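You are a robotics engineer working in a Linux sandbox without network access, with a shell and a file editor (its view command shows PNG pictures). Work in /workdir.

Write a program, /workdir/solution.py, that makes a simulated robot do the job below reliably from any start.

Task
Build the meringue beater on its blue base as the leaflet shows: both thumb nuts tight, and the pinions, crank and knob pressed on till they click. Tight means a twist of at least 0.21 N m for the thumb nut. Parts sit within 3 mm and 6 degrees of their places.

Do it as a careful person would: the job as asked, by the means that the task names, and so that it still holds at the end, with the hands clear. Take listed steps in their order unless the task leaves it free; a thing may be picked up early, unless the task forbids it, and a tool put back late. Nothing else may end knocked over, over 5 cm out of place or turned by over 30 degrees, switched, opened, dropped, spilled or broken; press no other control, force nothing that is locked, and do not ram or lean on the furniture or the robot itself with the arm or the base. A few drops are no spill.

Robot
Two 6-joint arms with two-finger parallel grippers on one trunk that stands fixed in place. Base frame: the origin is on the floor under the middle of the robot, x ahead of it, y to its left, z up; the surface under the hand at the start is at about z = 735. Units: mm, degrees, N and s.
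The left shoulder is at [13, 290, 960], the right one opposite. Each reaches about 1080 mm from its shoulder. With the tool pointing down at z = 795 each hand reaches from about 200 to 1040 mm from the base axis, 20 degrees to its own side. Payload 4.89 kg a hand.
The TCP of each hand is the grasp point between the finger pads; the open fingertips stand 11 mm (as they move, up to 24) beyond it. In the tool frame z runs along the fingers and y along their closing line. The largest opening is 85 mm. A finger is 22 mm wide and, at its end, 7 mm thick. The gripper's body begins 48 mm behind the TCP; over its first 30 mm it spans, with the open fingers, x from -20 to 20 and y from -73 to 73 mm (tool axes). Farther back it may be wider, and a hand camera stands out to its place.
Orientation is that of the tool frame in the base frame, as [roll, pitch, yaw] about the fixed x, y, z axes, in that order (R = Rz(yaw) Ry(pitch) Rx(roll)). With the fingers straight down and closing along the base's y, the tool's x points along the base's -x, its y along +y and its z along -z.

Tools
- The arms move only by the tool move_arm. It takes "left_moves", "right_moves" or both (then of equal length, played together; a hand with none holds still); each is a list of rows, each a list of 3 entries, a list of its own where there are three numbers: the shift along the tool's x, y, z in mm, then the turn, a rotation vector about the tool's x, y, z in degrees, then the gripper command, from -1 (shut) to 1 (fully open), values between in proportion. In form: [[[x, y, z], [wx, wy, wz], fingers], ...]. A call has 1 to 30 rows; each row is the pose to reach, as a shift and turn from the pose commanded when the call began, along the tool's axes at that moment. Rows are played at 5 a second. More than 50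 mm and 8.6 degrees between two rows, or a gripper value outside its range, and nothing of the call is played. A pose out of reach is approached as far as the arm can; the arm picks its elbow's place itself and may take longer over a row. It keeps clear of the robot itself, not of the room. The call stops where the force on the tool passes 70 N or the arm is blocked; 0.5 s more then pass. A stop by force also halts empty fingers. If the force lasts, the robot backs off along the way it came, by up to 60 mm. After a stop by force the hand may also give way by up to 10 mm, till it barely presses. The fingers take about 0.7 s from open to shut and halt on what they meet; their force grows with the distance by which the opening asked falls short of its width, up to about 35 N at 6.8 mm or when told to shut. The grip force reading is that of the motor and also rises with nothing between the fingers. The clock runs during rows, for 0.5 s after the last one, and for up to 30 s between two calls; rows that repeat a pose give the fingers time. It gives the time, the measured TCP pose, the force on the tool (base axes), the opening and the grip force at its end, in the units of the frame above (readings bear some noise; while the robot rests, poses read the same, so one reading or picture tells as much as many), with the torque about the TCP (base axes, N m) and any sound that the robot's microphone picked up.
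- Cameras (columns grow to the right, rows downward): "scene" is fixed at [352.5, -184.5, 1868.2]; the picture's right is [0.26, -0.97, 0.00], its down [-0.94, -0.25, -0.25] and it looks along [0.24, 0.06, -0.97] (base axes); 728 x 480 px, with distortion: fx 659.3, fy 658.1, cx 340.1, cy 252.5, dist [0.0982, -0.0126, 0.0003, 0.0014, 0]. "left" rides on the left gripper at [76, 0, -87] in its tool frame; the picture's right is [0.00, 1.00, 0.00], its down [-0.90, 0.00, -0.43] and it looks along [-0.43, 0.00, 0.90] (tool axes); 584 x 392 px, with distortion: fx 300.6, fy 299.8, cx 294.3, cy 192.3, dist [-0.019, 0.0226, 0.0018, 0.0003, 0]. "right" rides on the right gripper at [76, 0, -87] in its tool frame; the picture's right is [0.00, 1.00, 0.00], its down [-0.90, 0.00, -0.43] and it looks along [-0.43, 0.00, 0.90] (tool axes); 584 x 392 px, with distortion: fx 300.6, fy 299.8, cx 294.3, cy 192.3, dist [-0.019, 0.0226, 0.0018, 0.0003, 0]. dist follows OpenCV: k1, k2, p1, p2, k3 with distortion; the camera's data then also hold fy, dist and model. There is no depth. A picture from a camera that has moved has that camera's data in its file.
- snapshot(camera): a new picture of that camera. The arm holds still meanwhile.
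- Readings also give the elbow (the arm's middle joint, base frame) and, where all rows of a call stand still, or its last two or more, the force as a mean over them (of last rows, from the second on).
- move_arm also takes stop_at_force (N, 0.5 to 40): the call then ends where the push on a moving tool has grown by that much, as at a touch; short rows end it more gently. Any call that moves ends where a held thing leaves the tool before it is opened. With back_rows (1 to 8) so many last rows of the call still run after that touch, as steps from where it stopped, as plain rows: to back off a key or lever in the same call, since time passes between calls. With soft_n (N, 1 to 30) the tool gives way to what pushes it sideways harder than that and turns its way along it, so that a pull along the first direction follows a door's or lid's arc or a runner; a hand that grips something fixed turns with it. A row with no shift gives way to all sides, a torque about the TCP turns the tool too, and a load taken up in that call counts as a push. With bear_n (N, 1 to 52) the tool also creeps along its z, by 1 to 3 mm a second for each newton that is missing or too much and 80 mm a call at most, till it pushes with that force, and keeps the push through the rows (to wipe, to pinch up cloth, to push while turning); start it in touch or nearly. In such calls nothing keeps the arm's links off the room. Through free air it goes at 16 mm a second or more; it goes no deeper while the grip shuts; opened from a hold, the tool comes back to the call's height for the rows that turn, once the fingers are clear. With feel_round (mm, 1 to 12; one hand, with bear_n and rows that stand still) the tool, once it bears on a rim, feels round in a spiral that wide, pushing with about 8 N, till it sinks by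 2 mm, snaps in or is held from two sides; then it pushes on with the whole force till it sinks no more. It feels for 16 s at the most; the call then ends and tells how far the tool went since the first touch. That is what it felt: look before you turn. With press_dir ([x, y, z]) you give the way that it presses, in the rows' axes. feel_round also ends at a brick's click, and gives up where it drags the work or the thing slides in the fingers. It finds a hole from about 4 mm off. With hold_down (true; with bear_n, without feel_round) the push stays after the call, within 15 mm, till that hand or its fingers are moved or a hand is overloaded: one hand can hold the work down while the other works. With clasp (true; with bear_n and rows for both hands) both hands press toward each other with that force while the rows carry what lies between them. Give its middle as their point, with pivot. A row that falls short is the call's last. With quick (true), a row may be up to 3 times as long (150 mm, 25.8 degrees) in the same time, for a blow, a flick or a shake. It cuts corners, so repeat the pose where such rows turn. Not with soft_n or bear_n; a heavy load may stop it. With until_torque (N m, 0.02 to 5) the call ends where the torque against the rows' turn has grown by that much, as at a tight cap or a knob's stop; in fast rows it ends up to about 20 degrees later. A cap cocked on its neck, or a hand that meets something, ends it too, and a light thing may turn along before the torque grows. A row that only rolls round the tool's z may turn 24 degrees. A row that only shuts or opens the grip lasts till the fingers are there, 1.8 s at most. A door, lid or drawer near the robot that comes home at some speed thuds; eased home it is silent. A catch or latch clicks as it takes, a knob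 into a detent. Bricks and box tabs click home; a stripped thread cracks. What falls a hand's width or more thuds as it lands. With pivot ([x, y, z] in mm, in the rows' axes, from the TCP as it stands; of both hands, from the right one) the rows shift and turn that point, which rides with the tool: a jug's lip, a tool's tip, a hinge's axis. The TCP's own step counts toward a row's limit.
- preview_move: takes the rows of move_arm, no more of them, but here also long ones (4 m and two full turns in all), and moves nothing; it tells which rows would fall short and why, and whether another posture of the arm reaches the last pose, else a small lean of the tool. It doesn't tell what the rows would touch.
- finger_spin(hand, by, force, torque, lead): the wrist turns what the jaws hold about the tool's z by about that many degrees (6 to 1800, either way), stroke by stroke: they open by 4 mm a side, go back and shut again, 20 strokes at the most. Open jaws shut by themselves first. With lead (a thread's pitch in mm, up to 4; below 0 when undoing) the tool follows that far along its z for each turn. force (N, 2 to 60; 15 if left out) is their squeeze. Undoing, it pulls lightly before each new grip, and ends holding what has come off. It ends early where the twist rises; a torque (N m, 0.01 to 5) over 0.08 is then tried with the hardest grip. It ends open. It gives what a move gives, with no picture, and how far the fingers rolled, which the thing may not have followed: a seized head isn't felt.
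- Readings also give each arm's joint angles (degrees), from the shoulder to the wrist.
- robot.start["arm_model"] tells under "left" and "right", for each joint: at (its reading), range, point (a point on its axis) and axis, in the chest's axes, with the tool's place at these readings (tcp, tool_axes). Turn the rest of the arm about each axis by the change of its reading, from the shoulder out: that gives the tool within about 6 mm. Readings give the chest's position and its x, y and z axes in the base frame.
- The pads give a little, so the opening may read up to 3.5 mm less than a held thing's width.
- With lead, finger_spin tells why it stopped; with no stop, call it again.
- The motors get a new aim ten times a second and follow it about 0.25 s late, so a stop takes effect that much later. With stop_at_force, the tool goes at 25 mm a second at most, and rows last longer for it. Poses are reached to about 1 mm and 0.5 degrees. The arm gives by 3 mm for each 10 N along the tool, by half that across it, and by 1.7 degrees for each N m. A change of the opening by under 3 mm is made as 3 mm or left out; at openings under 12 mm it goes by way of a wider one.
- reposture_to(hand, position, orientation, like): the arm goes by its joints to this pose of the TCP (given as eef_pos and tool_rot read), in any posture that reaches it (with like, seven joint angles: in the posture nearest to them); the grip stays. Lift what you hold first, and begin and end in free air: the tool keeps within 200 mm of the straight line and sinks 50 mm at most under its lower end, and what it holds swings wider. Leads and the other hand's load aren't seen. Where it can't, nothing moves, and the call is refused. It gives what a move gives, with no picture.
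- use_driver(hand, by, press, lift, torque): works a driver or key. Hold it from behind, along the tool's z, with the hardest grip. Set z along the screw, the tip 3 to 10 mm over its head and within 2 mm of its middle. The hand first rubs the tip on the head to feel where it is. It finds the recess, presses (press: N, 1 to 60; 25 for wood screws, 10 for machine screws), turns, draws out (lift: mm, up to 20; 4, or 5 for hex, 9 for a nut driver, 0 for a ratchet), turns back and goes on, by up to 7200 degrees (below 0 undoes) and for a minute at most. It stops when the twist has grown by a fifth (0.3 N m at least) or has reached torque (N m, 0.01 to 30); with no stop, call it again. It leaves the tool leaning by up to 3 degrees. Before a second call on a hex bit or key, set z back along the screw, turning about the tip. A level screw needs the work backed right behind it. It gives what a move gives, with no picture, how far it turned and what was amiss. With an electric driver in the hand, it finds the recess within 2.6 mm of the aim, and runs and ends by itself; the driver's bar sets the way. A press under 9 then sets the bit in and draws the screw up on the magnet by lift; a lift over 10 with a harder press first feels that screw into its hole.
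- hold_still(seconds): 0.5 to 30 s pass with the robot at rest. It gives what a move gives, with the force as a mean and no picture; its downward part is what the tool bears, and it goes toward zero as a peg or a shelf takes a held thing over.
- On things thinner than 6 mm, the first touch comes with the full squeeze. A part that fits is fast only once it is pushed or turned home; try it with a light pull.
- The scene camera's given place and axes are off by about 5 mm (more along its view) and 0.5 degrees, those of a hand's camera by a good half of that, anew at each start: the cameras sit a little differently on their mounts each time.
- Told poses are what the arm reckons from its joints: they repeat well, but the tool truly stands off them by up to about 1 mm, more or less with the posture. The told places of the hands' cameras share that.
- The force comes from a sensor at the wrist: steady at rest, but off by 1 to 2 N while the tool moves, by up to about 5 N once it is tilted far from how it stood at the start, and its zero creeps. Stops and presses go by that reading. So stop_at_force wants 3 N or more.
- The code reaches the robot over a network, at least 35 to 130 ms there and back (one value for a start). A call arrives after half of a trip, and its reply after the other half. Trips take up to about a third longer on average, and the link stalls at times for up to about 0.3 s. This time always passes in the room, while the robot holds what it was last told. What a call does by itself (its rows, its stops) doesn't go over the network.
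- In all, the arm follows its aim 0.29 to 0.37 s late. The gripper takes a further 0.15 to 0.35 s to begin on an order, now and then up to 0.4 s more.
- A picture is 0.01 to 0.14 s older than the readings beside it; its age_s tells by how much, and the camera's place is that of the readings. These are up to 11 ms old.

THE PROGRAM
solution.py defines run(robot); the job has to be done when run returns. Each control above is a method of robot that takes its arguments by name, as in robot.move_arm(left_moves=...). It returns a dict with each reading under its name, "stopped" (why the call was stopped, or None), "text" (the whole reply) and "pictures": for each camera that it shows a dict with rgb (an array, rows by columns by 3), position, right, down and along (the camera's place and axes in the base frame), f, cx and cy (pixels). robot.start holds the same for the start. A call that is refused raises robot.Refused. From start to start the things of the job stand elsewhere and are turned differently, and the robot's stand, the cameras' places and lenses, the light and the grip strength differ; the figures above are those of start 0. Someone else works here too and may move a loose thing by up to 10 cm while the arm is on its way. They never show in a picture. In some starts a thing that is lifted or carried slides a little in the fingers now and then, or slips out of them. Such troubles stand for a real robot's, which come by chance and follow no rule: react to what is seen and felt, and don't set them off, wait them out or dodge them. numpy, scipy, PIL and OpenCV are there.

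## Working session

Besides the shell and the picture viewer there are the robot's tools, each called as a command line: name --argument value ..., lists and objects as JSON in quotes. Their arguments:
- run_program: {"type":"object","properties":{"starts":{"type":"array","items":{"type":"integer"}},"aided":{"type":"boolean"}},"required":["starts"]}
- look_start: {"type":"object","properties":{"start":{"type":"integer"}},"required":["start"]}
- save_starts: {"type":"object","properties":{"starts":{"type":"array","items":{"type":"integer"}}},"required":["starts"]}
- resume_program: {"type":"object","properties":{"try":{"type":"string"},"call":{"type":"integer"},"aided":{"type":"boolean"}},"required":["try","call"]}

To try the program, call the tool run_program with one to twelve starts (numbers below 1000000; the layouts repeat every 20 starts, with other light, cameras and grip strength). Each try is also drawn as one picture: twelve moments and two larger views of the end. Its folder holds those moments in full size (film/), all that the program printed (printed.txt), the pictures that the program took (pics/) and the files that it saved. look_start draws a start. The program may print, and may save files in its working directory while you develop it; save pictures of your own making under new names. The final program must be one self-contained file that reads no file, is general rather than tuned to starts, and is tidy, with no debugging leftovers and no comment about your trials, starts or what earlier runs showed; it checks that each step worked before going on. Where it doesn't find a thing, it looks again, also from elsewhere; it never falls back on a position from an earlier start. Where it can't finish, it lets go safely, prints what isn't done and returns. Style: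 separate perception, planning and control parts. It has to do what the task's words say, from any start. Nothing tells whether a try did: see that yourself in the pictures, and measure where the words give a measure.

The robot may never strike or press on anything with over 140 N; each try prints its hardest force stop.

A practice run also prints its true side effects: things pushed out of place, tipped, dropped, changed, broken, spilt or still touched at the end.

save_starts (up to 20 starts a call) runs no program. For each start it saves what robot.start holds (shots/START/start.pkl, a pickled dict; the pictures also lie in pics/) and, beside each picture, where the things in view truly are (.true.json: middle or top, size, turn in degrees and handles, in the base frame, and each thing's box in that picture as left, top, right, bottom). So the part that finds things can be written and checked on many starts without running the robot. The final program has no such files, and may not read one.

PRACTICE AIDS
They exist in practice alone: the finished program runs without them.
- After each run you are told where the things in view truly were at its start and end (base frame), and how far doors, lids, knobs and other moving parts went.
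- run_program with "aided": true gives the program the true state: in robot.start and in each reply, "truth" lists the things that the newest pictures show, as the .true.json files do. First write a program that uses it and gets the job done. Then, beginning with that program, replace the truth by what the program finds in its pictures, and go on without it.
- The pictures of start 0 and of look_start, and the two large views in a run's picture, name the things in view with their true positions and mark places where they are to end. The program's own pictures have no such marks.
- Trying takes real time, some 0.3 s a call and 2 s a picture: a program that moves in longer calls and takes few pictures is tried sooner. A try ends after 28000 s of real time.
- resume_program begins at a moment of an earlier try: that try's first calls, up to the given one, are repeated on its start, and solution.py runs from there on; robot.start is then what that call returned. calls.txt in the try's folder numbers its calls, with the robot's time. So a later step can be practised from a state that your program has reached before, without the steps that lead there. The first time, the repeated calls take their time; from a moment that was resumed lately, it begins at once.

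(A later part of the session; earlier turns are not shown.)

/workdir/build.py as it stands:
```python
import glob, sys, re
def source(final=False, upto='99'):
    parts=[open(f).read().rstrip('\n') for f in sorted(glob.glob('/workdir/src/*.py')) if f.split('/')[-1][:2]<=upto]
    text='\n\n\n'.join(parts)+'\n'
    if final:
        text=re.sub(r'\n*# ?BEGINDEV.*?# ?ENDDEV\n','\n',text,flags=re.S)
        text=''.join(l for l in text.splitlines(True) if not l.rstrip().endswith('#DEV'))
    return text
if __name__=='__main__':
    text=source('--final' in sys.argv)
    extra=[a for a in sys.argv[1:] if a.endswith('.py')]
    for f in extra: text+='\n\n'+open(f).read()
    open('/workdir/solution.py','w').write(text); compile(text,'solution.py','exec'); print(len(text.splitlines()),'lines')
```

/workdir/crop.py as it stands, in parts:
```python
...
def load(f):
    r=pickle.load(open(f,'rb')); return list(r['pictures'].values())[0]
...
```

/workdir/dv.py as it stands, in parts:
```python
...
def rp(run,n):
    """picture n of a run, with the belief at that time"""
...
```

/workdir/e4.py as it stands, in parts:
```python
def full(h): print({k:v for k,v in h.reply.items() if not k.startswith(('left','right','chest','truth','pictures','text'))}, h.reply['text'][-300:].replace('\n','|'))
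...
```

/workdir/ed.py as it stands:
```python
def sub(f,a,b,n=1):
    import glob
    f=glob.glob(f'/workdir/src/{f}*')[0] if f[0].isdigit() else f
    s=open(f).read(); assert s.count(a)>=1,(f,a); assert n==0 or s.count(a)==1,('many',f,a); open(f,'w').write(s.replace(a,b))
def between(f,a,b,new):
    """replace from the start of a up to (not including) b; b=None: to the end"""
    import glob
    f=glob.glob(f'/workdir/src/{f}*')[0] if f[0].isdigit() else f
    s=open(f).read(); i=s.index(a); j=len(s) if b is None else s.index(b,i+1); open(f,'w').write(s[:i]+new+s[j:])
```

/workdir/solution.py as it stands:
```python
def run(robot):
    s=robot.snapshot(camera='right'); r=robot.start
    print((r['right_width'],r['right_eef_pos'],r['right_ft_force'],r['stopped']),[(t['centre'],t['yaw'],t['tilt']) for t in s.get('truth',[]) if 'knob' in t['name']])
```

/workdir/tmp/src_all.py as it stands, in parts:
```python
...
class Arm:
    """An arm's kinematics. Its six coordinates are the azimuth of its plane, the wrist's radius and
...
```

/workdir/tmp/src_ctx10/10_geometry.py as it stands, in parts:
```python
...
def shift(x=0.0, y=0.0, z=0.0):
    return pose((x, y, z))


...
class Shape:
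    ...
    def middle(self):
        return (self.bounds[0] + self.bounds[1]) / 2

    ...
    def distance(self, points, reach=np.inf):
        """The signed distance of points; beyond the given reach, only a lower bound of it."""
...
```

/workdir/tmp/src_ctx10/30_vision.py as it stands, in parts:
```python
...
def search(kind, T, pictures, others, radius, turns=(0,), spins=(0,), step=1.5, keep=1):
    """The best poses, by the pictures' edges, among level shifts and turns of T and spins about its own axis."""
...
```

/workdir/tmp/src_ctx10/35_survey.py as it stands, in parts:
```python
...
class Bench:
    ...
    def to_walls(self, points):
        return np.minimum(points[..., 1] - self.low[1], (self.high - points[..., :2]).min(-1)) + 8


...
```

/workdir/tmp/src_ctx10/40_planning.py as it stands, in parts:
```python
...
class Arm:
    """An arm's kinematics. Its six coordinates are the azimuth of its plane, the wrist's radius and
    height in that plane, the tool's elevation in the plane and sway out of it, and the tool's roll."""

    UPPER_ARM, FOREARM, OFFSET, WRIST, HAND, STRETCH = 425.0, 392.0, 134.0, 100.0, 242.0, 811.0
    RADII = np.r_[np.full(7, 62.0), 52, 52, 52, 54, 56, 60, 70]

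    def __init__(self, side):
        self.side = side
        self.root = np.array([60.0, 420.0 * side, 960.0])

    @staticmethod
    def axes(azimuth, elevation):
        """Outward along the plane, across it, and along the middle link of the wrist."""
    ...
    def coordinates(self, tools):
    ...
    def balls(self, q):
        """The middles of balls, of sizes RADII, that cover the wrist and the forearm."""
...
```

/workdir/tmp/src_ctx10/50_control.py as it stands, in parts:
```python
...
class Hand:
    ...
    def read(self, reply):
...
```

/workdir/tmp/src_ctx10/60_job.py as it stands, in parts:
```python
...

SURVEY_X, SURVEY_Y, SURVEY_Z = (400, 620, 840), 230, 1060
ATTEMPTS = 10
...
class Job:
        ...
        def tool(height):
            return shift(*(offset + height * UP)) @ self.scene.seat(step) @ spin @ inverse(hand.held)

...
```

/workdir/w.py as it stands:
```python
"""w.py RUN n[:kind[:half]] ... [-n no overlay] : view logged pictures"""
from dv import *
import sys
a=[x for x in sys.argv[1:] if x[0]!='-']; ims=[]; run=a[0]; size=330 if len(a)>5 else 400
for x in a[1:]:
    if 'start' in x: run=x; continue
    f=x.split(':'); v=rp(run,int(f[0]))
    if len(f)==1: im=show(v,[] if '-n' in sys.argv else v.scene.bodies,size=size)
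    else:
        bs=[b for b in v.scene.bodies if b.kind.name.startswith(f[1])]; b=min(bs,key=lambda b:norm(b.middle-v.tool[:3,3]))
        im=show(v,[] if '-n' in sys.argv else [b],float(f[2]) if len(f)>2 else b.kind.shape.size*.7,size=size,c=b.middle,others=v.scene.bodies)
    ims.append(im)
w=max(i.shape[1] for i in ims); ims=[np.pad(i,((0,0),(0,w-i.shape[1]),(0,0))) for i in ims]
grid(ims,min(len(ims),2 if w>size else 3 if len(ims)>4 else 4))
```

```bash
cd /workdir && cat > sl.py <<'E'
import glob,re,collections,sys
st=collections.defaultdict(lambda:[0,0,[]])
for d in sorted(glob.glob('runs/0*_start*')):
    n=int(d[5:8])
    if n<int(sys.argv[1]) or n in (20,21,22,23): continue
    try: log=open(d+'/log.txt').read().split('\n')
    except: continue
    cur=None
    for l in log:
        m=re.search(r'took (\w+) lean (\d+).* w([\d.]+) .* t([\d.]+)$',l)
        if m: cur=(m[1],int(m[2]),int(float(m[4])/30+.5)*30); st[cur][0]+=1; st[cur][2].append(float(m[3]))
        if 'slipped out' in l and cur: st[cur][1]+=1; cur=None
for k in sorted(st): print(k,st[k][:2],f'w {min(st[k][2]):.1f}..{max(st[k][2]):.1f}')
E
python3 sl.py 14; awk '/CARRY crank/{f=1} f' runs/024_start217/log.txt | grep -v -E "recover$" | cut -c1-220 | head -24;  grep -B8 -A6 "met something" runs/024_start201/log.txt | cut -c1-200
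```

```text
('base', 44, 0) [24, 0] w 14.0..14.1
('bridge', 0, 0) [29, 2] w 47.5..47.7
('bridge', 15, 0) [1, 0] w 47.7..47.7
('crank', 0, 0) [29, 2] w 19.9..20.2
('crank', 0, 90) [14, 1] w 17.6..18.1
('crank', 15, 0) [1, 0] w 20.0..20.0
('crank', 22, 90) [2, 0] w 17.8..18.0
('crank', 70, 90) [28, 3] w 19.6..20.2
('deck', 0, 0) [42, 0] w 14.3..16.8
('gear', 0, 0) [28, 0] w 10.3..11.2
('gear', 15, 0) [2, 0] w 10.6..10.6
('jar', 0, 0) [36, 0] w 3.8..4.2
('knob', 40, 90) [23, 0] w 24.3..25.0
('knob', 55, 90) [3, 0] w 24.5..24.8
('knob', 62, 90) [2, 0] w 24.4..24.7
('knob', 75, 90) [1, 0] w 24.8..24.8
('knob', 82, 90) [6, 0] w 24.8..24.9
('knob', 105, 90) [1, 0] w 24.8..24.8
('nut', 0, 0) [52, 0] w 27.2..28.1
('nut', 15, 0) [3, 0] w 27.7..28.1
('pinion', 0, 0) [59, 2] w 20.3..21.3
('pinion', 15, 0) [8, 0] w 20.7..21.3
('pinion', 30, 0) [1, 1] w 20.3..20.3
('seal', 0, 0) [41, 1] w 8.0..9.7
('seal', 15, 0) [1, 0] w 8.8..8.8
('whisk', 0, 0) [40, 1] w 7.4..8.1
('whisk', 15, 0) [8, 0] w 7.7..8.1
('whisk', 30, 0) [2, 0] w 7.5..7.7
('whisk', 30, 90) [23, 0] w 7.6..8.1
('whisk', 42, 0) [7, 0] w 7.6..8.1
('whisk', 42, 90) [1, 0] w 7.5..7.5
('whisk', 87, 90) [12, 0] w 4.3..4.6
('whisk', 107, 90) [1, 0] w 4.8..4.8
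1203.8 CARRY crank R lean 22 cost 30 from [ 677.7 -496.4] to [417. -87.  10.] h-0.0 t90.0
1223.5    p96 detect crank 1.31/0.59@678,-496t90 0.86/0.27@685,-493t0 0.86/0.31@688,-489t90
1233.2    p97 refit [-0.4 -0.1  0.6] [-0.1 -0.1  0.2] [ 679.4 -469.4   10.7] h-63.5 t90.0
1240.1   took crank lean 22 r [ 666.8 -468.1  765.2] w18.0 F[0.2 0.1 0.8] load [ 678.9 -469.5   11.2] h-63.3 t90.1
1249.0    p98 in hand [-1.7 -0.9  2.8] [0. 0. 0.] sup 0.53
1254.3    touch short 2.5 r [408.8 -96.8 765.3] w18.0 F[-0.2  1.3 -0.5] load [418.  -87.5   9.3] h0.1 t90.4
1254.3   let go r [408.8 -96.8 765.3] w18.0 F[-0.2  1.3 -0.5] load [418.  -87.5   9.3] h0.1 t90.4
1259.3 CARRY crank R lean 70 cost 18 from [ 440. -100.] to [ 440.  -100.     3.7] h180.0 t22.0
1284.1    p100 detect crank 1.30/0.57@438,-100t90 1.27/0.57@438,-100t90 0.87/0.23@437,-92t0
1290.2    p101 refit [ 0.2 -0.1  0.3] [ 0.  -0.   0.1] [415.4 -87.6  10.5] h0.2 t90.0
1297.2   took crank lean 70 r [ 415.4 -115.7  763.9] w20.2 F[-0.8  0.6 -0.4] load [415.5 -87.7  10.7] h0.3 t90.0
1311.4    touch short 3.9 r [ 440.4 -106.5  772.2] w20.2 F[-1.5  2.6 -1.2] load [ 440.5 -100.1    4.5] h179.9 t21.8
1311.4   let go r [ 440.4 -106.5  772.2] w20.2 F[-1.5  2.6 -1.2] load [ 440.5 -100.1    4.5] h179.9 t21.8
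1317.1 CARRY crank R lean 0 cost 6 from [ 417. -100.] to seat
1327.7    p104 detect crank 1.35/0.52@418,-97t0 1.27/0.53@418,-97t0 1.20/0.43@418,-97t0
1336.2    p105 refit [-0.   0.   0.1] [ 0.   0.  -0.1] [440.7 -96.4   0. ] h-177.3 t0.0
1343.2   took crank lean 0 r [440.5 -96.2 761.6] w20.2 F[-0.1  0.3  0.6] load [440.7 -96.4   0.1] h-177.4 t0.0
1353.9    p106 seat True [-0.3  0.2 -0.1] base [755.9 -39.1  -0.9] h-87.6 t0.1 host [ -0.9   0.1 166.3] h0.0 t0.1
1356.5    p107 seat True [-0.4  0.2  0.1] base [755.6 -39.   -0.8] h-87.7 t0.1 host [ -1.    0.  166.3] h0.1 t0.2
1361.4    touch short 6.5 r [775.5 -38.1 939.2] w20.2 F[0.1 0.6 0.9] load [775.5 -38.1 177.7] h-87.9 t0.2
1361.4   let go r [775.5 -38.1 939.2] w20.2 F[0.1 0.6 0.9] load [775.5 -38.1 177.7] h-87.9 t0.2
1366.6   p108 seated crank True [ 0.6 -0.8 -0.2] tilt 0.4 yaw -0.2 sup 0.66 col 0.95 | true z 925 tilt 0
1366.6 PRESS crank
1372.1    p109 seat True [ 0.6 -0.5  0.7] base [755.8 -39.4  -0. ] h-87.6 t0.1 host [ -1.    0.  166.3] h0.1 t0.2
 146.7    p16 refit [ 0.1 -0.1 -0.4] [ 0.2 -0.3  0.2] [656.6 339.7  14.5] h19.5 t87.4
 153.8   took whisk lean 87 l [737.8 374.6 766. ] w4.5 F[-0.3  0.3  0.6] load [656.9 339.3  13.6] h20.7 t87.1
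 160.3    p17 in hand [-1.  -0.2 12. ] [ 0.6 -0.  -0. ] sup 0.35
 164.8   let go l [559.9  76.8 775.5] w4.5 F[ 0.2  0.  -0.4] load [560.  -10.2  10.2] h91.7 t86.4
 169.8 CARRY seal L lean 0 cost 8 from [671.4 344.8] to seat
 181.3    p19 detect seal 1.84/0.88@673,345t0
 186.3    p20 refit [ 0.1 -0.1 -0.2] [ 0.1  0.1 -4.4] [673.  345.1  -0.4] h-2.2 t0.0
 191.2    touch short 9.8 l [635.6 314.5 771. ] w21.9 F[-0.4 -0.1  1.4]
 191.2 TROUBLE the fingers met something on their way in
 191.2 recover
 194.5 CARRY seal L lean 0 cost 8 from [673.1 345. ] to seat
 205.5    p22 detect seal 1.71/0.86@602,302t0
 213.5    p24 detect seal 1.79/0.88@602,302t0
 222.1    p26 detect seal 1.85/0.88@602,302t0
 227.9    p27 refit [ 0.  -0.  -0.2] [ 0.   0.1 -5.8] [601.9 301.9  -0.3] h-4.1 t0.0
```

```bash
cd /workdir && grep -B7 -A14 "ARMPRESS" runs/024_start217/log.txt | cut -c1-260 | head -50; echo; grep -B6 -A3 "TROUBLE" runs/024_start200/log.txt | grep -v "recover$" | cut -c1-170 | head -60
```

```text
 326.9    touch short 4.8 l [742.4 -19.3 909. ] w7.9 F[ 1.3 -0.5  1.7] load [742.9 -20.1  25. ] h-43.2 t0.3
 326.9   let go l [742.4 -19.3 909. ] w7.9 F[ 1.3 -0.5  1.7] load [742.9 -20.1  25. ] h-43.2 t0.3
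 332.1   p33 seated left whisk True [ 0.8 -1.3  0.5] tilt 0.4 yaw 44.8 sup 0.67 col 0.78 | true z 829 tilt 0
 332.1 CARRY whisk L lean 30 cost 11 from [ 420. -160.] to seat
 352.9    p35 seat True [ 0.5  0.6 -0.4] base [755.1 -38.9  -0.6] h-87.9 t0.1 host [  0.2   0.8 131.8] h-0.1 t0.2
 362.8    p37 detect whisk 1.08/0.59@425,-161t87 1.06/0.58@425,-161t88 0.43/0.10@425,-154t90
 374.6    p38 refit [ 0.2 -0.1  0.6] [-0.4 -0.3  0.1] [ 424.  -230.4   14.4] h90.4 t87.4
 379.4    ARMPRESS hardest press of base, trunk or arm so far: 61 N left [421.4 -73.7 770.2]
 379.4    STOP stopped in row 7 (left hand): the arm was blocked (forearm on something outside); the commanded pose is now the measured one 1
 379.4    touch short 9.1 l [421.4 -73.7 770.2] w24.1 F[1.3 0.7 1.9]
 379.4 TROUBLE the fingers met something on their way in
 379.4 recover
 382.8 CARRY whisk L lean 30 cost 11 from [ 425.5 -160.6] to seat
 402.2    p40 seat True [0.2 0.2 0.3] base [755.2 -38.7  -0.3] h-87.8 t0.1 host [  0.2   0.8 131.8] h-0.0 t0.1
 414.0    p42 detect whisk 1.03/0.56@425,-161t87 1.01/0.56@425,-161t88 0.43/0.10@426,-154t92
 426.7    p43 refit [-0.1  0.1 -0.7] [-0.   0.4 -0.2] [ 423.5 -230.6   14.3] h87.0 t87.0
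 434.0   took whisk lean 30 l [427.1 -81.7 766.2] w7.6 F[0.4 0.2 1.4] load [ 423.2 -230.6   13.7] h93.7 t87.1
 444.8    p44 seat True [-0.8 -1.   0.1] base [754.3 -39.3  -0.3] h-87.6 t0.0 host [  0.2   0.7 131.9] h0.0 t0.1
 448.6    p45 seat True [ 0.4 -0.5 -0.1] base [754.7 -39.5  -0.4] h-87.6 t0.0 host [  0.3   0.7 131.9] h0.0 t0.2
 458.1    touch short 4.4 l [738.7 -53.1 909.1] w7.6 F[ 2.8 -0.2  2.6] load [743.8 -62.5  24.5] h-57.8 t0.4
 458.1   let go l [738.7 -53.1 909.1] w7.6 F[ 2.8 -0.2  2.6] load [743.8 -62.5  24.5] h-57.8 t0.4
 463.3   p46 seated right whisk True [ 0.3 -0.8  0.3] tilt 0.4 yaw 29.9 sup 0.75 col 0.63 | true z 829 tilt 0

 404.6   took whisk lean 87 l [558.9 210.7 765.4] w4.4 F[0.5 0.6 0.8] load [640.7 177.8  13. ] h160.8 t86.7
 416.1    touch short 2.7 l [380.  -21.7 765.5] w4.4 F[ 0.6 -0.4  0.8] load [ 380.1 -109.9   13. ] h93.5 t86.6
 416.1   let go l [380.  -21.7 765.5] w4.4 F[ 0.6 -0.4  0.8] load [ 380.1 -109.9   13. ] h93.5 t86.6
 421.0 CARRY whisk L lean 30 cost 11 from [380. -40.] to seat
 432.2    p45 seat True [ 0.3  0.3 -0.8] base [679.8 -55.9  -1.6] h-89.2 t0.0 host [ -0.4   0.4 131.7] h0.1 t0.1
 443.0    p47 detect whisk 1.16/0.59@388,-40t87 0.70/0.14@244,7t90 0.69/0.16@246,-131t92
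 443.0 TROUBLE the whisk cannot be taken that way
 443.0 CARRY whisk R lean 30 cost 11 from [388.4 -40.4] to seat
 464.8    p49 seat True [ 0.6 -0.4  1.2] base [680.3 -56.2  -0.4] h-89.0 t0.0 host [ -0.4   0.3 131.8] h0.1 t0.1
 474.6    p51 detect whisk 0.66/0.12@249,-31t88 0.65/0.13@238,93t95 0.60/0.09@250,38t87
 484.1    p53 detect whisk 1.12/0.56@388,-41t87 1.11/0.56@388,-41t87 0.69/0.18@231,87t86
 493.2    p55 detect whisk 0.70/0.16@251,-47t85 0.64/0.13@241,35t95 0.63/0.11@242,36t83
 493.2 TROUBLE the whisk is not where it was
 513.7 mount left [ 72.9   2.6 -84.3] 0.98
 518.2    OFF [-1.4 -2.  -1.9] [ 311.4  452.  1081.9] 15 time: 518.2|left_eef_pos: [311.4, 452.0, 1081.9]|left_tool_rot: [179.8, -0.1, -180.0]|left_ft_force: [-0.3, -0.7,
 527.0 mount right [ 75.5  -4.5 -84.7] 0.95
 527.0    p61 detect whisk 0.75/0.21@230,590t95 0.73/0.17@241,-539t93 0.64/0.09@230,242t93
 536.5    OFF [ 1.  -2.2  1.9] [ 309.  -447.8 1078.1] 17 time: 536.5|left_eef_pos: [309.5, 450.0, 1080.0]|left_tool_rot: [180.0, 0.2, 180.0]|left_ft_force: [0.2, 0.1, 0.5
 544.8    p63 detect whisk 0.61/0.12@237,406t85 0.60/0.11@238,403t94 0.59/0.08@217,671t89
 557.5    p65 detect whisk 0.64/0.11@233,-349t86 0.61/0.10@224,-492t93 0.59/0.05@226,-409t93
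 569.6    p67 detect whisk 0.66/0.17@210,56t89 0.60/0.07@213,106t87 0.59/0.08@208,112t92
 569.6 TROUBLE the whisk cannot be found or taken
 579.9 mount left [ 72.9   2.6 -84.3] 0.98
 595.0 mount right [ 75.3  -4.4 -84.7] 1.0
 595.0    p73 detect whisk 0.66/0.11@542,-338t0 0.59/0.09@232,67t90 0.59/0.08@238,147t86
 609.5    p75 detect whisk 0.42/0.12@350,-324t0 0.38/0.11@533,-153t0 0.37/0.11@459,-199t0
 621.5    p77 detect whisk 0.65/0.17@228,233t88 0.65/0.12@216,195t88 0.63/0.12@213,201t94
 621.5 TROUBLE the whisk cannot be found or taken
 629.6 mount left [ 72.9   2.6 -84.3] 0.98
 642.9 mount right [ 75.3  -4.4 -84.7] 1.0
--
1659.0    p153 TRACK FAILED [680.2 -56.2   0. ] h-89.3 t0.0
1659.0    p153 TRACK FAILED [ 860.7 -312.5    0. ] h-89.0 t0.0
1659.0    p153 TRACK FAILED [ 799.4 -270.1    0. ] h-100.8 t0.0
1659.0    p153 TRACK FAILED [ 752.3 -326.7    0. ] h-16.7 t0.0
1659.0    p153 FIND BEATER False [680.2 -56.2   0. ] h-89.3 t0.0
1659.0    p153 seat False [-0.1  0.1  1. ] base [680.2 -56.2   0. ] h-89.3 t0.0 host [  1.3  20.1 175.6] h0.1 t0.6
1659.0 TROUBLE the beater is not where it was
1676.3    touch short 2.9 l [500.7  12.5 764. ] w24.4 F[-1.  -1.2  0.6] load [500.8 -17.7   8.8] h90.9 t81.7
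1676.3   let go l [500.7  12.5 764. ] w24.4 F[-1.  -1.2  0.6] load [500.8 -17.7   8.8] h90.9 t81.7
```

```bash
cd /workdir && python3 build.py hooks.py >/dev/null; cat dv.py | head -c 2500; python3 - <<'E'
from dv import *
np.set_printoptions(precision=1,suppress=True,linewidth=200)
for n in (38,43):
    v=rp('024_start217',n); arm=Arm(1)
    T=v.tool@shift(z=51)
    q=arm.coordinates(T[None]); print(T[:3].round(2).tolist(),q)
    b=arm.balls(q)[0]
    for p,r in zip(b,arm.RADII): print(p,r,round(p[2]-r-735), min((round(x.distance(p[None])[0]-r),x.kind.name) for x in v.scene.bodies), round(v.scene.bench.to_walls(p[None])[0]-r))
print([(b.kind.name,b.middle.round()) for b in v.scene.bodies if b.kind.name in('rack','base','leaflet')],v.scene.bench.low,v.scene.bench.high)
E
grep -n -E " 37[4-9]\.| 38[0-3]\." runs/024_start217/calls.txt
```

```text
"""dev: load the sources + drawing helpers"""
import os; os.environ.setdefault('OMP_NUM_THREADS','1'); os.environ.setdefault('OPENBLAS_NUM_THREADS','1')
import pickle, glob, time, json, build
_src=build.source(); open('/workdir/tmp/src_all.py','w').write(_src)
exec(compile(_src,'/workdir/tmp/src_all.py','exec'))
np.set_printoptions(precision=2,suppress=True,linewidth=170)
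def tool_of(s,h): return pose(s[h+'_eef_pos'],Rotation.from_euler('xyz',s[h+'_tool_rot'],degrees=True).as_matrix())
def load_views(files):
    R=[pickle.load(open(f,'rb')) for f in files]; out=[]; M={}
    for h in ('left','right'):
        sh=[r['pictures'][h] for r in R if h in r['pictures'] and r['state'][h+'_width']>84]
        if sh: M[h]=find_mount(sh)[0]
    for f,r in zip(files,R):
        h,p=list(r['pictures'].items())[0]; T=tool_of(r['state'],h)
        v=Picture(p,T,M[h],r['state'][h+'_width']); v.name=f.split('/')[-1][:-4]; v.truth=r.get('truth'); v.hand=h; out.append(v)
    return out
def show(v,bodies,half=None,size=400,c=None,gain=1.2,others=(),label=''):
    if half is None:
        s=-size/v.height; M=np.array([[s,0,-s*v.width],[0,s,size]]); dims=(int(-s*v.width),size)
    else:
        c=bodies[0].middle if c is None else np.array(c,float); u=v.project(c); d=(c-v.eye)@v.camera[:3,2]
        s=-size/(2*half*v.data['f']/d); M=np.array([[s,0,size/2-s*u[0]],[0,s,size/2-s*u[1]]]); dims=(size,size)
    im=np.clip(cv2.warpAffine(v.data['rgb'][:,:,::-1],M,dims,flags=cv2.INTER_CUBIC)*gain,0,255).astype(np.uint8)
    for b in bodies:
        P,_=outline_in(v,b.kind,b.pose,[o for o in list(bodies)+list(others) if o is not b],2000)
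        for q in v.project(apply(b.pose,P))*s+M[:,2]: cv2.circle(im,tuple(np.round(q*8).astype(int)),6,(0,255,0),-1,cv2.LINE_AA,3)
    cv2.putText(im,getattr(v,'name','')+' '+label,(3,14),0,0.45,(0,255,255),1)
    return im
def grid(ims,n,out='/workdir/tmp/a.png'):
    ims=list(ims)
    while len(ims)%n: ims.append(np.zeros_like(ims[0]))
    cv2.imwrite(out,np.vstack([np.hstack(ims[i:i+n]) for i in range(0,len(ims),n)]))
def pv(f):
    r=pickle.load(open(f if f.endswith('.pkl') else f+'.pkl','rb')); h,p=list(r['pictures'].items())[0]; T=tool_of(r['state'],h)
    v=Picture(p,T,inverse(T)@r['camera'],r['state'][h+'_width']); v.name=f.split('/')[-1]; v.hand=h; v.tool=T; return v
def last(): return sorted(glob.glob('/workdir/runs/*'))[-1]+'/'
def survey_views(s):
    d=glob.glob(f'/workdir/runs/01[12]_start{20+s}')[0]
    return load_views([f'{d}/{h}{k}.pkl'[[-0.45, -0.86, 0.23, 419.38], [-0.52, 0.04, -0.85, -72.98], [0.73, -0.5, -0.47, 769.71]] [[ -24.8  331.3 -153.6   50.4  -42.4  116.2]]
[362.5 132.9 883.5] 62.0 87 (93, 'pinion') 572
[333.6 146.2 845. ] 62.0 48 (85, 'pinion') 559
[304.7 159.5 806.4] 62.0 9 (92, 'pinion') 545
[318.8 190.  806.4] 62.0 9 (90, 'pinion') 515
[332.8 220.4 806.4] 62.0 9 (96, 'pinion') 485
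[346.8 250.8 806.4] 62.0 9 (109, 'pinion') 454
[360.9 281.2 806.4] 62.0 9 (127, 'pinion') 424
[363.6 280.  862.3] 52.0 75 (159, 'pinion') 435
[366.3 278.7 918.3] 52.0 131 (190, 'pinion') 436
[369.  277.5 974.2] 52.0 187 (230, 'pinion') 438
[ 371.7  276.2 1030.1] 54.0 241 (272, 'pinion') 437
[ 374.4  275.  1086. ] 56.0 295 (318, 'pinion') 436
[ 377.1  273.7 1142. ] 60.0 347 (364, 'pinion') 433
[ 379.8  272.5 1197.9] 70.0 393 (398, 'rack') 425
[[-0.02, -1.0, -0.02, 427.2], [-0.55, 0.02, -0.84, -73.87], [0.84, -0.0, -0.55, 771.98]] [[ -21.6  364.5 -102.6   28.1  -51.6  123.9]]
[431.5 128.6 904.5] 62.0 107 (91, 'pinion') 576
[390.4 144.8 881. ] 62.0 84 (80, 'pinion') 560
[349.4 161.1 857.4] 62.0 60 (86, 'pinion') 544
[361.8 192.3 857.4] 62.0 60 (91, 'pinion') 513
[374.1 223.4 857.4] 62.0 60 (102, 'pinion') 482
[386.5 254.5 857.4] 62.0 60 (118, 'pinion') 450
[398.8 285.7 857.4] 62.0 60 (139, 'pinion') 419
[392.1 288.3 913. ] 52.0 126 (186, 'pinion') 427
[385.5 291.  968.5] 52.0 181 (229, 'pinion') 424
[ 378.8  293.6 1024. ] 52.0 237 (276, 'pinion') 421
[ 372.1  296.3 1079.6] 54.0 291 (324, 'pinion') 417
[ 365.4  298.9 1135.1] 56.0 344 (373, 'pinion') 412
[ 358.8  301.6 1190.7] 60.0 396 (418, 'rack') 405
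[ 352.1  304.2 1246.2] 70.0 441 (452, 'rack') 393
[('leaflet', array([948.,  -8., 869.])), ('base', array([755., -39., 830.])), ('rack', array([734., 304., 800.]))] [ 285. -631.] [1085.  759.]
150:150 374.6 s move_arm
151:151 374.7 s snapshot
152:152 377.6 s move_arm
153:153 379.4 s move_arm
154:154 381.0 s move_arm
155:155 382.8 s move_arm
```

```bash
cd /workdir && cat > solution.py <<'E'
import numpy as np, cv2
from scipy.spatial.transform import Rotation as R
def run(robot):
    r=robot.start
    print({k:v for k,v in r.items() if k.startswith('left') and k not in('pictures',)}, r['stopped'])
    cv2.imwrite('sc.png',robot.snapshot(camera='scene')['pictures']['scene']['rgb'][...,::-1])
E
```

```text
(no output)
```

resume_program --try "024_start217" --call 153 --aided true

```text
start 217: the program ran to its end; ended at 380 s after 1 calls; force stops 0; side effects: none; picture: runs/027_start217/film.png
truly, at the start (base frame, mm): beater base middle [755.0, -39.0, 829.0], turned -88.0 degrees; beater jar middle [464.0, 4.0, 791.0], turned 93.0 degrees; jar seal middle [800.0, 146.0, 741.0], turned -86.0 degrees; gear deck middle [791.0, -263.0, 752.0], turned -87.0 degrees; beater whisk middle [537.0, 238.0, 805.0], turned -7.0 degrees; beater whisk middle [803.0, 167.0, 805.0], turned -180.0 degrees; red drive gear middle [465.0, -282.0, 763.0], turned 78.0 degrees; gear bridge middle [672.0, -310.0, 754.0], turned -83.0 degrees; brass pinion middle [599.0, 17.0, 743.0], turned 94.0 degrees; brass pinion middle [456.0, 113.0, 743.0], turned 134.0 degrees; thumb nut middle [630.0, 74.0, 743.0], turned -6.0 degrees; thumb nut middle [550.0, -134.0, 743.0], turned -26.0 degrees; beater crank middle [677.0, -496.0, 744.0], turned -63.0 degrees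; wooden crank knob middle [630.0, 316.0, 746.0], turned 131.0 degrees; bridge rest middle [667.0, -310.0, 743.0], turned -83.0 degrees; gear block middle [587.0, -225.0, 744.0], turned -90.0 degrees
truly, at the end (base frame, mm): beater base middle [755.0, -39.0, 829.0], turned -88.0 degrees; beater jar middle [756.0, -39.0, 806.0], turned 98.0 degrees; jar seal middle [756.0, -39.0, 861.0], turned 98.0 degrees; gear deck middle [756.0, -39.0, 884.0], turned -88.0 degrees; beater whisk middle [743.0, -19.0, 829.0], turned -53.0 degrees; beater whisk middle [425.0, -161.0, 753.0], turned -12.0 degrees; red drive gear middle [465.0, -282.0, 763.0], turned 78.0 degrees; gear bridge middle [672.0, -310.0, 754.0], turned -83.0 degrees; brass pinion middle [599.0, 17.0, 743.0], turned 94.0 degrees; brass pinion middle [456.0, 113.0, 743.0], turned 134.0 degrees; thumb nut middle [630.0, 74.0, 743.0], turned -6.0 degrees; thumb nut middle [550.0, -134.0, 743.0], turned -26.0 degrees; beater crank middle [677.0, -496.0, 744.0], turned -63.0 degrees; wooden crank knob middle [630.0, 316.0, 746.0], turned 131.0 degrees; gear block middle [587.0, -225.0, 744.0], turned -90.0 degrees; bridge rest middle [667.0, -310.0, 743.0], turned -83.0 degrees
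{'left_eef_pos': [421.0, -73.6, 770.1], 'left_tool_rot': [-132.8, -47.1, -130.2], 'left_ft_force': [1.3, 0.7, 1.9], 'left_wrist_torque': [0.31, 0.21, -0.16], 'left_width': 24.1, 'left_gripper_force': 0.1, 'left_joint angles': [24.7, 56.4, 0.0, 126.7, 234.3, 47.4, 117.2], 'left_elbow': [379.0, 265.9, 1194.9], "left joints allow a turn about the tool's z of": [290.0, -50.0]} stopped in row 7 (left hand): the arm was blocked (forearm on something outside); the commanded pose is now the measured one
```

```bash
cd /workdir && python3 - <<'E'
from ed import *
sub('40',"RADII = np.r_[np.full(7, 62.0), 52, 52, 52, 54, 56, 60, 70]","RADII = np.r_[62.0, 62, 66, 66, 66, 66, 88, 56, 54, 54, 54, 56, 60, 70]")
E
python3 w.py 024_start200 47 50 51 54 55 58 -n; cat src/35_survey.py
```

```text
# ----------------------------------------------------------------------------
# Perception, part 2: finding the bench and the things on it
# ----------------------------------------------------------------------------

CELL = 2.0
WHOLE_AREA = np.array([(200.0, -760.0), (1300.0, 760.0)])


def ramp(values, low, high):
    return np.clip((values - low) / (high - low), 0, 1)


@lru_cache(maxsize=8)
def colour_layers(picture):
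    """How much each pixel has of each colour, judged against the colour of the bench's wood."""
    red, green, blue = np.moveaxis(np.log(picture.image + 6) - wood_colour(picture), 2, 0)
    cool, fresh = blue - red - 0.16 * ramp(green, 0.25, 0.6), green - red     # sunlit wood looks paler
    blueness = ramp(cool, 0.55, 0.8)
    return {'blue': blueness, 'red': ramp(-fresh, 0.17, 0.3), 'yellow': ramp(fresh - 0.45 * cool, 0.07, 0.15),
            'grey': ramp(cool, 0.2, 0.38) * (1 - blueness), 'foreign': ramp(cool, 0.15, 0.3),
            'glass': picture.ridges / (picture.ridges + 10), 'wood': green, 'rough': green}


def wood_colour(picture):
    """The log colour of the bench in a picture: the median of its warmer pixels."""
    pixels = np.log(picture.image[::3, ::3][picture.unmasked[::3, ::3] > 0] + 6)
    cool, fresh = pixels[:, 2] - pixels[:, 0], pixels[:, 1] - pixels[:, 0]
    warm = (cool < -0.33) & (fresh > -0.45) & (np.abs(fresh - 0.42 * cool) < 0.1)
    return np.median(pixels[warm], axis=0) if warm.sum() > 300 else np.median(pixels, axis=0) + (0.2, 0, -0.3)


def colours_at(pictures, colour, points, bodies):
    """How much of a colour the pictures show at those of the points that they see."""
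    return np.concatenate([picture.sample(colour_layers(picture)[colour], picture.project(points)[None])[0]
                           [picture.visible(points, bodies)] for picture in pictures])


def colour_share(kind, T, pictures, others):
    """How much of the visible skin of a thing at T shows its colour; 1 for kinds that have no clear one."""
    if kind.colour in ('glass', 'rough'):
        return 1.0
    return np.mean([0, *colours_at(pictures, kind.colour, apply(T, kind.shape.skin), [Body(kind, T), *others])])


def likeness(kind, T, pictures, others):
    """The same, but by the colour that shows least where a kind has marks of several."""
    found = [colours_at(pictures, colour, apply(T, points), [Body(kind, T), *others])
             for colour, points in kind.marks.items()]
    return min([values.mean() for values in found if len(values) > 5] or [colour_share(kind, T, pictures, others)])


def cover(picture, points):
    """The pixels within the convex outline of points, with a narrow margin."""
    local = (points - picture.eye) @ picture.camera[:3, :3]
    local, data = local[local[:, 2] > 20], picture.data
    mask = np.zeros((picture.height, picture.width), np.uint8)
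    if len(local) > 2:
        pixels = local[:, :2] / local[:, 2:] * (data['f'], data['fy']) + (data['cx'], data['cy'])
        outline = cv2.convexHull(np.round(pixels).astype(np.int32))
        cv2.polylines(cv2.fillConvexPoly(mask, outline, 1), [outline], True, 1, 3)
    return mask > 0


class Overview:
    """Pictures laid together on level planes over an area of the bench. Rows run along y."""

    def __init__(self, pictures, low, high):
        self.pictures, self.corner = pictures, np.array(low, float)
        self.blocks = np.ceil((high - self.corner) / (4 * CELL)).astype(int)
        self.layers = [colour_layers(picture) for picture in pictures]
        self.heights = [np.where(picture.unmasked > 0, -100, 1000).astype(np.float32) for picture in pictures]

    def point(self, row, column):
        return self.corner + CELL * (np.array([column, row]) + 0.5)

    def confine(self, bench):
        """Leaves out the pixels that show what lies beyond the bench."""
        x, y = np.meshgrid(*np.linspace(bench.low + 15, bench.high - 15, 60).T)
        for picture, heights in zip(self.pictures, self.heights):
            heights[~cover(picture, np.c_[x.ravel(), y.ravel(), np.full(x.size, BENCH_Z)])] = 1000

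    def hide(self, body):
        """Notes how high a known body stands at the pixels that show it."""
        for (picture, heights), lump in product(zip(self.pictures, self.heights), body.kind.shape.lumps):
            if body.kind is not JAR:
                points = apply(body.pose, lump)
                pixels = cover(picture, points)
                heights[pixels] = np.maximum(heights[pixels], points[:, 2].max() - BENCH_Z)

    def plane(self, colour, level, backdrop=0.0):
        """The mean of a colour over the pictures at a height, and where any picture shows that plane.
        What shows against known things taller than the backdrop does not count."""
        x, y = np.meshgrid(*(self.corner[i] + 4 * CELL * (np.arange(self.blocks[i]) + 0.5) for i in (0, 1)))
        points = np.dstack([x, y, np.full_like(x, BENCH_Z + level)])
        tallest = 200 if level > backdrop + 60 else backdrop        # high planes pass in front of most things
        total, weights = 0.0, 1e-6
        for picture, layers, heights in zip(self.pictures, self.layers, self.heights):
            sight = picture.eye - points
            worth = (400 / norm(sight)) ** 2 * unit(sight)[..., 2].clip(0, 1) ** 2
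            worth *= sight @ picture.camera[:3, 2] < 0
            pixels, worth = (cv2.resize(grid.astype(np.float32), None, fx=4, fy=4)
                             for grid in (picture.project(points), worth))
            behind = picture.sample(heights, pixels, cv2.INTER_NEAREST)
            free = picture.contains(pixels) & (behind < tallest)
            values = picture.sample(layers[colour], pixels)
            if colour == 'wood':
                values = off_grain(values)
            elif colour == 'rough':
                values, free = against_grain(values), cv2.erode(free.astype(np.uint8), np.ones((5, 3), np.uint8))
            total, weights = total + worth * free * values, weights + worth * free
        return (total / weights).astype(np.float32), weights > 0.02

    def colour_at(self, colour, points):
        """How well the pictures that have a table of points in view agree that they are of a colour."""
        total, count = 0.4 * np.log(0.05), 0.4
        for picture, layers, heights in zip(self.pictures, self.layers, self.heights):
            pixels = picture.project(points)
            behind = picture.sample(heights, pixels, cv2.INTER_NEAREST)
            free = picture.contains(pixels) & (BENCH_Z + behind < points[..., 2] + 3)
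            total, count = total + free * np.log(0.08 + picture.sample(layers[colour], pixels)), count + free
        return np.exp(total / count)


def off_grain(brightness):
    """How far the brightness departs from that of the wood's grain, which runs down the columns."""
    coarse = cv2.resize(brightness, None, fx=1, fy=0.25, interpolation=cv2.INTER_AREA)
    grain = cv2.resize(median_filter(coarse, size=(15, 1)), brightness.shape[::-1])
    return np.clip((brightness - grain) / 0.2, -1, 1)


def against_grain(brightness):
    """How much the brightness changes along the wood's grain."""
    return ramp(np.abs(cv2.Sobel(brightness, cv2.CV_32F, 0, 1)) / (8 * CELL), 0.004, 0.02)


@dataclass
class Bench:
    """The corners of the bench's top. Walls may stand at its sides and its back."""
    low: np.ndarray
    high: np.ndarray

    def to_edge(self, points):
        return np.minimum(points[..., :2] - self.low, self.high - points[..., :2]).min(-1)

    def to_walls(self, points):
        return np.minimum(points[..., 1] - self.low[1], (self.high - points[..., :2]).min(-1)) + 8


def find_bench(overview):
    foreign, seen = overview.plane('foreign', 0)
    wood = seen & (foreign < 0.5)
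    limits = []
    for axis in (0, 1):
        kept = wood.sum(axis) >= 0.2 * seen.sum(axis)
        runs, _ = label(kept)
        inside = np.flatnonzero(runs == np.bincount(runs, wood.sum(axis) * kept).argmax())
        limits.append(inside[[0, -1]])
    return Bench(*(overview.point(row, column) for column, row in zip(*limits)))


@lru_cache(maxsize=None)
def stencil(kind, rest):
    """Weights that add up the colour on a resting thing and take off the colour round it."""
    halo = 9.0 if kind.colour == 'rough' else 0.0
    reach = norm(apply(rest.pose, kind.shape.skin)[:, :2]).max() + halo + 12
    span = np.arange(-int(reach / CELL), int(reach / CELL) + 1) * CELL
    x, y = np.meshgrid(span, span)
    body = Body(kind, rest.pose)
    gap = np.min([body.distance(np.c_[x.ravel(), y.ravel(), np.full(x.size, rest.level + dz)], 1.0)
                  for dz in np.linspace(-2, rest.depth, 3 + int(rest.depth / 4))], 0)
    apart = cv2.distanceTransform((gap >= 0.4).reshape(x.shape).astype(np.uint8), cv2.DIST_L2, 5) * CELL
    inside, around = apart <= halo / 2, (apart > halo + 2.5) & (apart < halo + 9)
    return (inside / inside.sum() - around / around.sum()).astype(np.float32)


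def candidates(overview, kind, rest, count):
    """Poses at which the colours suggest a thing that rests in the given way, with their scores."""
    plane, _ = overview.plane(kind.colour, rest.level, rest.backdrop)
    weights = stencil(kind, rest)
    middle = (len(weights) - 1) / 2
    step = np.clip(np.degrees(3.5 / middle), 4, 20)
    turns = np.arange(0, rest.period, step) if rest.period > 60 else [0]
    best, angle = np.full((2, *plane.shape), -1, np.float32), np.zeros((2, *plane.shape))
    for degrees in turns:
        turned = cv2.warpAffine(weights, cv2.getRotationMatrix2D((middle, middle), -degrees, 1), weights.shape)
        score, half = cv2.filter2D(plane, -1, turned, borderType=cv2.BORDER_REPLICATE), int(degrees >= 180)
        angle[half][score > best[half]] = degrees
        best[half] = np.maximum(best[half], score)
    found, apart = [], max(9, int(middle / 2.5))
    for _ in range(count):
        half, row, column = np.unravel_index(best.argmax(), best.shape)
        T = shift(*overview.point(row, column), BENCH_Z) @ turn(z=angle[half, row, column]) @ rest.pose
        found.append((float(best.max()), T))
        best[half, max(row - apart, 0):row + apart + 1, max(column - apart, 0):column + apart + 1] = -1
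    return found


def nearest_pictures(pictures, body, others, count=3):
    """The pictures that show most of a body."""
    skin = apply(body.pose, body.kind.shape.skin[::len(body.kind.shape.skin) // 40 + 1])
    worth = np.array([picture.visible(skin, others).mean() / norm(picture.eye - body.middle) for picture in pictures])
    return [pictures[i] for i in np.argsort(-worth)[:count] if worth[i] > 0.25 * worth.max()]


def resting_freedom(kind, T):
    """How far a thing that rests on the bench may be off a pose. A lying whisk may be propped up."""
    return np.array([4, 4, 1, 3, 3, 6] if kind is WHISK and tilt(T) > 20 else [4, 4, 0.15, 0.1, 0.1, 6])


def settle(kind, T, pictures, others, radius=6.0, turns=(0,), spins=(0,)):
    """The pose near T at which a thing on the bench best fits the pictures, and its support."""
    fits = []
    for guess in search(kind, T, pictures, others, radius, turns, spins, keep=2):
        fitted = fit([Body(kind, guess)], pictures, resting_freedom(kind, T), others) @ guess
        fits.append((support(kind, fitted, pictures, others), fitted))
    return max(fits, key=lambda result: result[0])


def overlaps(body, others):
    """Whether a body would lie in another one, not just on it, or under the leaning leaflet."""
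    body = Body(body.kind, shift(z=2.5) @ body.pose)
    for other in others:
        if other.kind is LEAFLET and other.distance(body.middle + np.outer(np.arange(0, 270, 10), UP)).min() < 14:
            return True
        for a, b in ((body, other), (other, body)):
            if (b.distance(apply(a.pose, a.kind.shape.skin), 0) < 0.5).mean() > 0.12:
                return True
    return False


def doubts(kind, rest):
    """How far off its colours may place a resting thing: a radius, level turns, and spins about its axis."""
    if kind.colour == 'rough':
        return 10, np.arange(0, rest.period or 1, 20), (0,)
    if rest.period <= 60:
        return 6, np.arange(0, rest.period or 1, 4), (0,)
    if kind is GEAR:
        return 8, np.arange(-40, 41, 8), np.arange(0, 60, 4)
    if kind in (PINION, NUT):
        return 6, np.arange(0, 360, 15), np.arange(0, kind.rests[0].period or 1, 8)
    span = np.degrees(16 / (len(stencil(kind, rest)) * CELL))
    return 6, np.linspace(-span, span, 5), (0,)


def detect(overview, kind, others):
    """Scores and poses of things of this kind that the pictures may show, the best first."""
    rough = [(score, T, rest) for rest in kind.rests for score, T in candidates(overview, kind, rest, 6)]
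    rough = sorted((item for item in rough if not overlaps(Body(kind, item[1]), others)), key=lambda item: -item[0])
    found = []
    for score, T, rest in rough[:8]:
        pictures = nearest_pictures(overview.pictures, Body(kind, T), others)
        if not pictures or score < 0.5 * rough[0][0] and sum(total > kind.sure for total, _ in found) >= kind.count:
            continue
        backing, T = settle(kind, T, pictures, others, *doubts(kind, rest))
        found.append((score + backing, T))
    return sorted(found, key=lambda item: -item[0])


def front_evidence(base, pictures, others):
    """Above zero where the white FRONT label shows on the base's -y side, below zero on the other."""
    x, y = (grid.ravel() for grid in np.meshgrid(np.arange(-36, 36.1, 1.5), np.arange(58, 62.6, 1.5)))
    evidence = 0.0
    for side in (-1, 1):
        points, contrasts = apply(base.pose, np.c_[x, side * y, np.full(len(x), 15.0)]), []
        for picture in pictures:
            seen = picture.visible(points, [base] + others)
            red = np.log(picture.sample(picture.image, picture.project(points)[None])[0, :, 0] + 6)
            text, plain = red[seen & (np.abs(x) < 14)], red[seen & (np.abs(x) > 21)]
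            if min(len(text), len(plain)) > 30:
                contrasts.append(text.mean() - np.median(plain))
        evidence -= side * (np.median(contrasts) - 0.12 if contrasts else 0)
    return evidence
```

View /workdir/tmp/a.png

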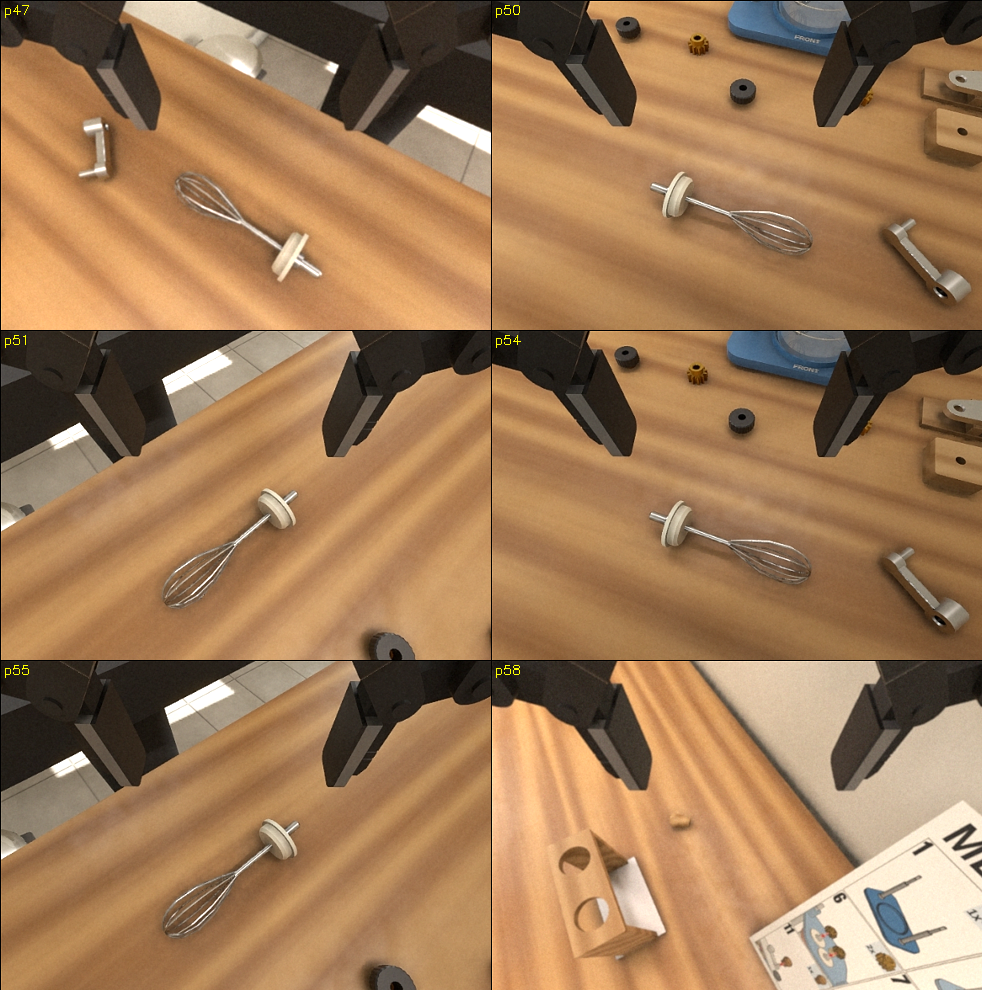

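```bash
cd /workdir && python3 - <<'E'
import pickle,glob,numpy as np
rows={}
for d in sorted(glob.glob('runs/0*_start*')):
    if int(d[5:8])<17: continue
    try: p=pickle.load(open(d+'/p012.pkl','rb'))
    except: continue
    s=int(d.split('start')[1]); rows.setdefault(s%20,[]).append(f"{s}:{np.r_[p['bench'][0],p['bench'][1]].astype(int).tolist()}")
for k in sorted(rows): print(k,' '.join(rows[k][-3:]))
E
python3 w.py 024_start200 0 3 024_start217 0 3 -n
```

```text
0 160:[201, -627, 1035, 759] 180:[201, -629, 1035, 759] 200:[201, -629, 1035, 759]
1 1:[335, -679, 1135, 759] 1:[335, -679, 1135, 759] 201:[333, -679, 1133, 759]
2 2:[379, -629, 1185, 759]
3 163:[201, -627, 1035, 759] 183:[201, -627, 1033, 751] 203:[201, -629, 1035, 759]
4 104:[201, -629, 1035, 759] 124:[201, -629, 1035, 759] 204:[201, -629, 1035, 759]
5 105:[383, -677, 1185, 759]
6 106:[335, -629, 1135, 759] 126:[335, -629, 1133, 759]
7 107:[335, -675, 1135, 759]
8 8:[383, -679, 1185, 759] 8:[383, -679, 1183, 759] 208:[381, -677, 1187, 759]
9 109:[335, -627, 1133, 759] 129:[335, -629, 1135, 759] 149:[335, -629, 1133, 759]
10 110:[201, -627, 1035, 759]
11 11:[425, -677, 1231, 759] 171:[427, -679, 1233, 759] 211:[427, -679, 1233, 759]
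12 112:[201, -629, 1035, 759] 132:[201, -629, 1033, 759] 212:[201, -627, 1035, 751]
13 13:[381, -627, 1183, 759] 13:[383, -627, 1183, 759]
14 114:[285, -677, 1083, 759]
15 175:[335, -629, 1135, 759] 215:[335, -627, 1135, 747]
16 176:[335, -677, 1133, 759] 216:[333, -677, 1133, 759]
17 157:[285, -629, 1087, 759] 177:[285, -627, 1085, 759] 217:[285, -631, 1085, 759]
18 178:[381, -629, 1185, 759] 218:[381, -629, 1185, 759]
19 179:[201, -629, 1035, 759] 219:[201, -629, 1035, 759]
```

View /workdir/tmp/a.png

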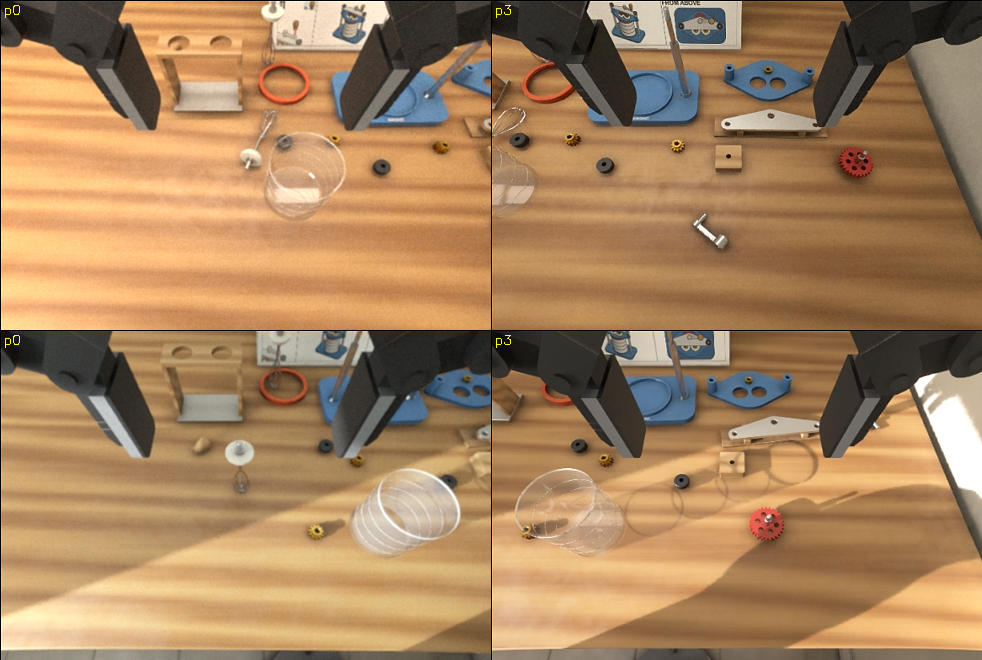

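```bash
cd /workdir && python3 - <<'E'
from ed import *
sub('35',"kept = wood.sum(axis) >= 0.2 * seen.sum(axis)","kept = wood.sum(axis) > 0.2 * seen.sum(axis)")
sub('60',"(400, 620, 840), 230, 1060","(350, 610, 840), 230, 1060")
E
for s in 200 212 219; do grep -B6 "beater is not where" runs/024_start$s/log.txt | grep -E "seat False|took" | cut -c1-150; done; grep -h -B3 "cannot be taken that way" runs/024_start{204,212}/log.txt | cut -c1-170; grep -c "beater is not where" runs/01[6-9]*/log.txt runs/02[0-3]*/log.txt | grep -v ":0"
```

```text
1659.0    p153 seat False [-0.1  0.1  1. ] base [680.2 -56.2   0. ] h-89.3 t0.0 host [  1.3  20.1 175.6] h0.1 t0.6
1442.4    p110 seat False [-0.1 -0.  -0.3] base [682.8 -55.    0. ] h-87.0 t0.0 host [  1.5  20.  176.1] h-0.9 t0.4
1306.9   took knob lean 62 r [548.   14.3 764.5] w24.7 F[-0.8 -0.2 -0.2] load [541.   43.8   8.9] h-76.6 t81.5
1317.1    p103 seat False [-0.1 -0.1  0.5] base [692.  -52.2   0. ] h-94.7 t0.0 host [ -0.   20.4 175.7] h-0.5 t0.1
1114.6   p87 seated right thumb nut True [-0.1 -0.1  0.2] tilt 0.4 yaw 150.3 sup 0.72 col 0.54 | true z 915 tilt 0
1114.6 CARRY crank L lean 70 cost 21 from [569.3 -52.7] to [580.  180.    3.7] h90.0 t22.0
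1152.1    p89 detect crank 1.31/0.54@570,-53t90 1.00/0.36@565,-48t0 0.98/0.36@574,-50t90
1152.1 TROUBLE the crank cannot be taken that way
--
1344.4    p99 detect knob 1.21/0.61@439,-4t81 1.21/0.61@439,-4t81 0.87/0.28@448,2t0
1353.3    p101 detect knob 1.17/0.52@439,-4t82 1.16/0.51@439,-4t82 0.82/0.27@439,-1t0
1365.1    p103 detect knob 1.20/0.57@439,-4t81 1.19/0.57@439,-4t81 0.78/0.22@440,-3t0
1365.1 TROUBLE the knob cannot be taken that way
runs/016_start11/log.txt:1
runs/016_start13/log.txt:1
```

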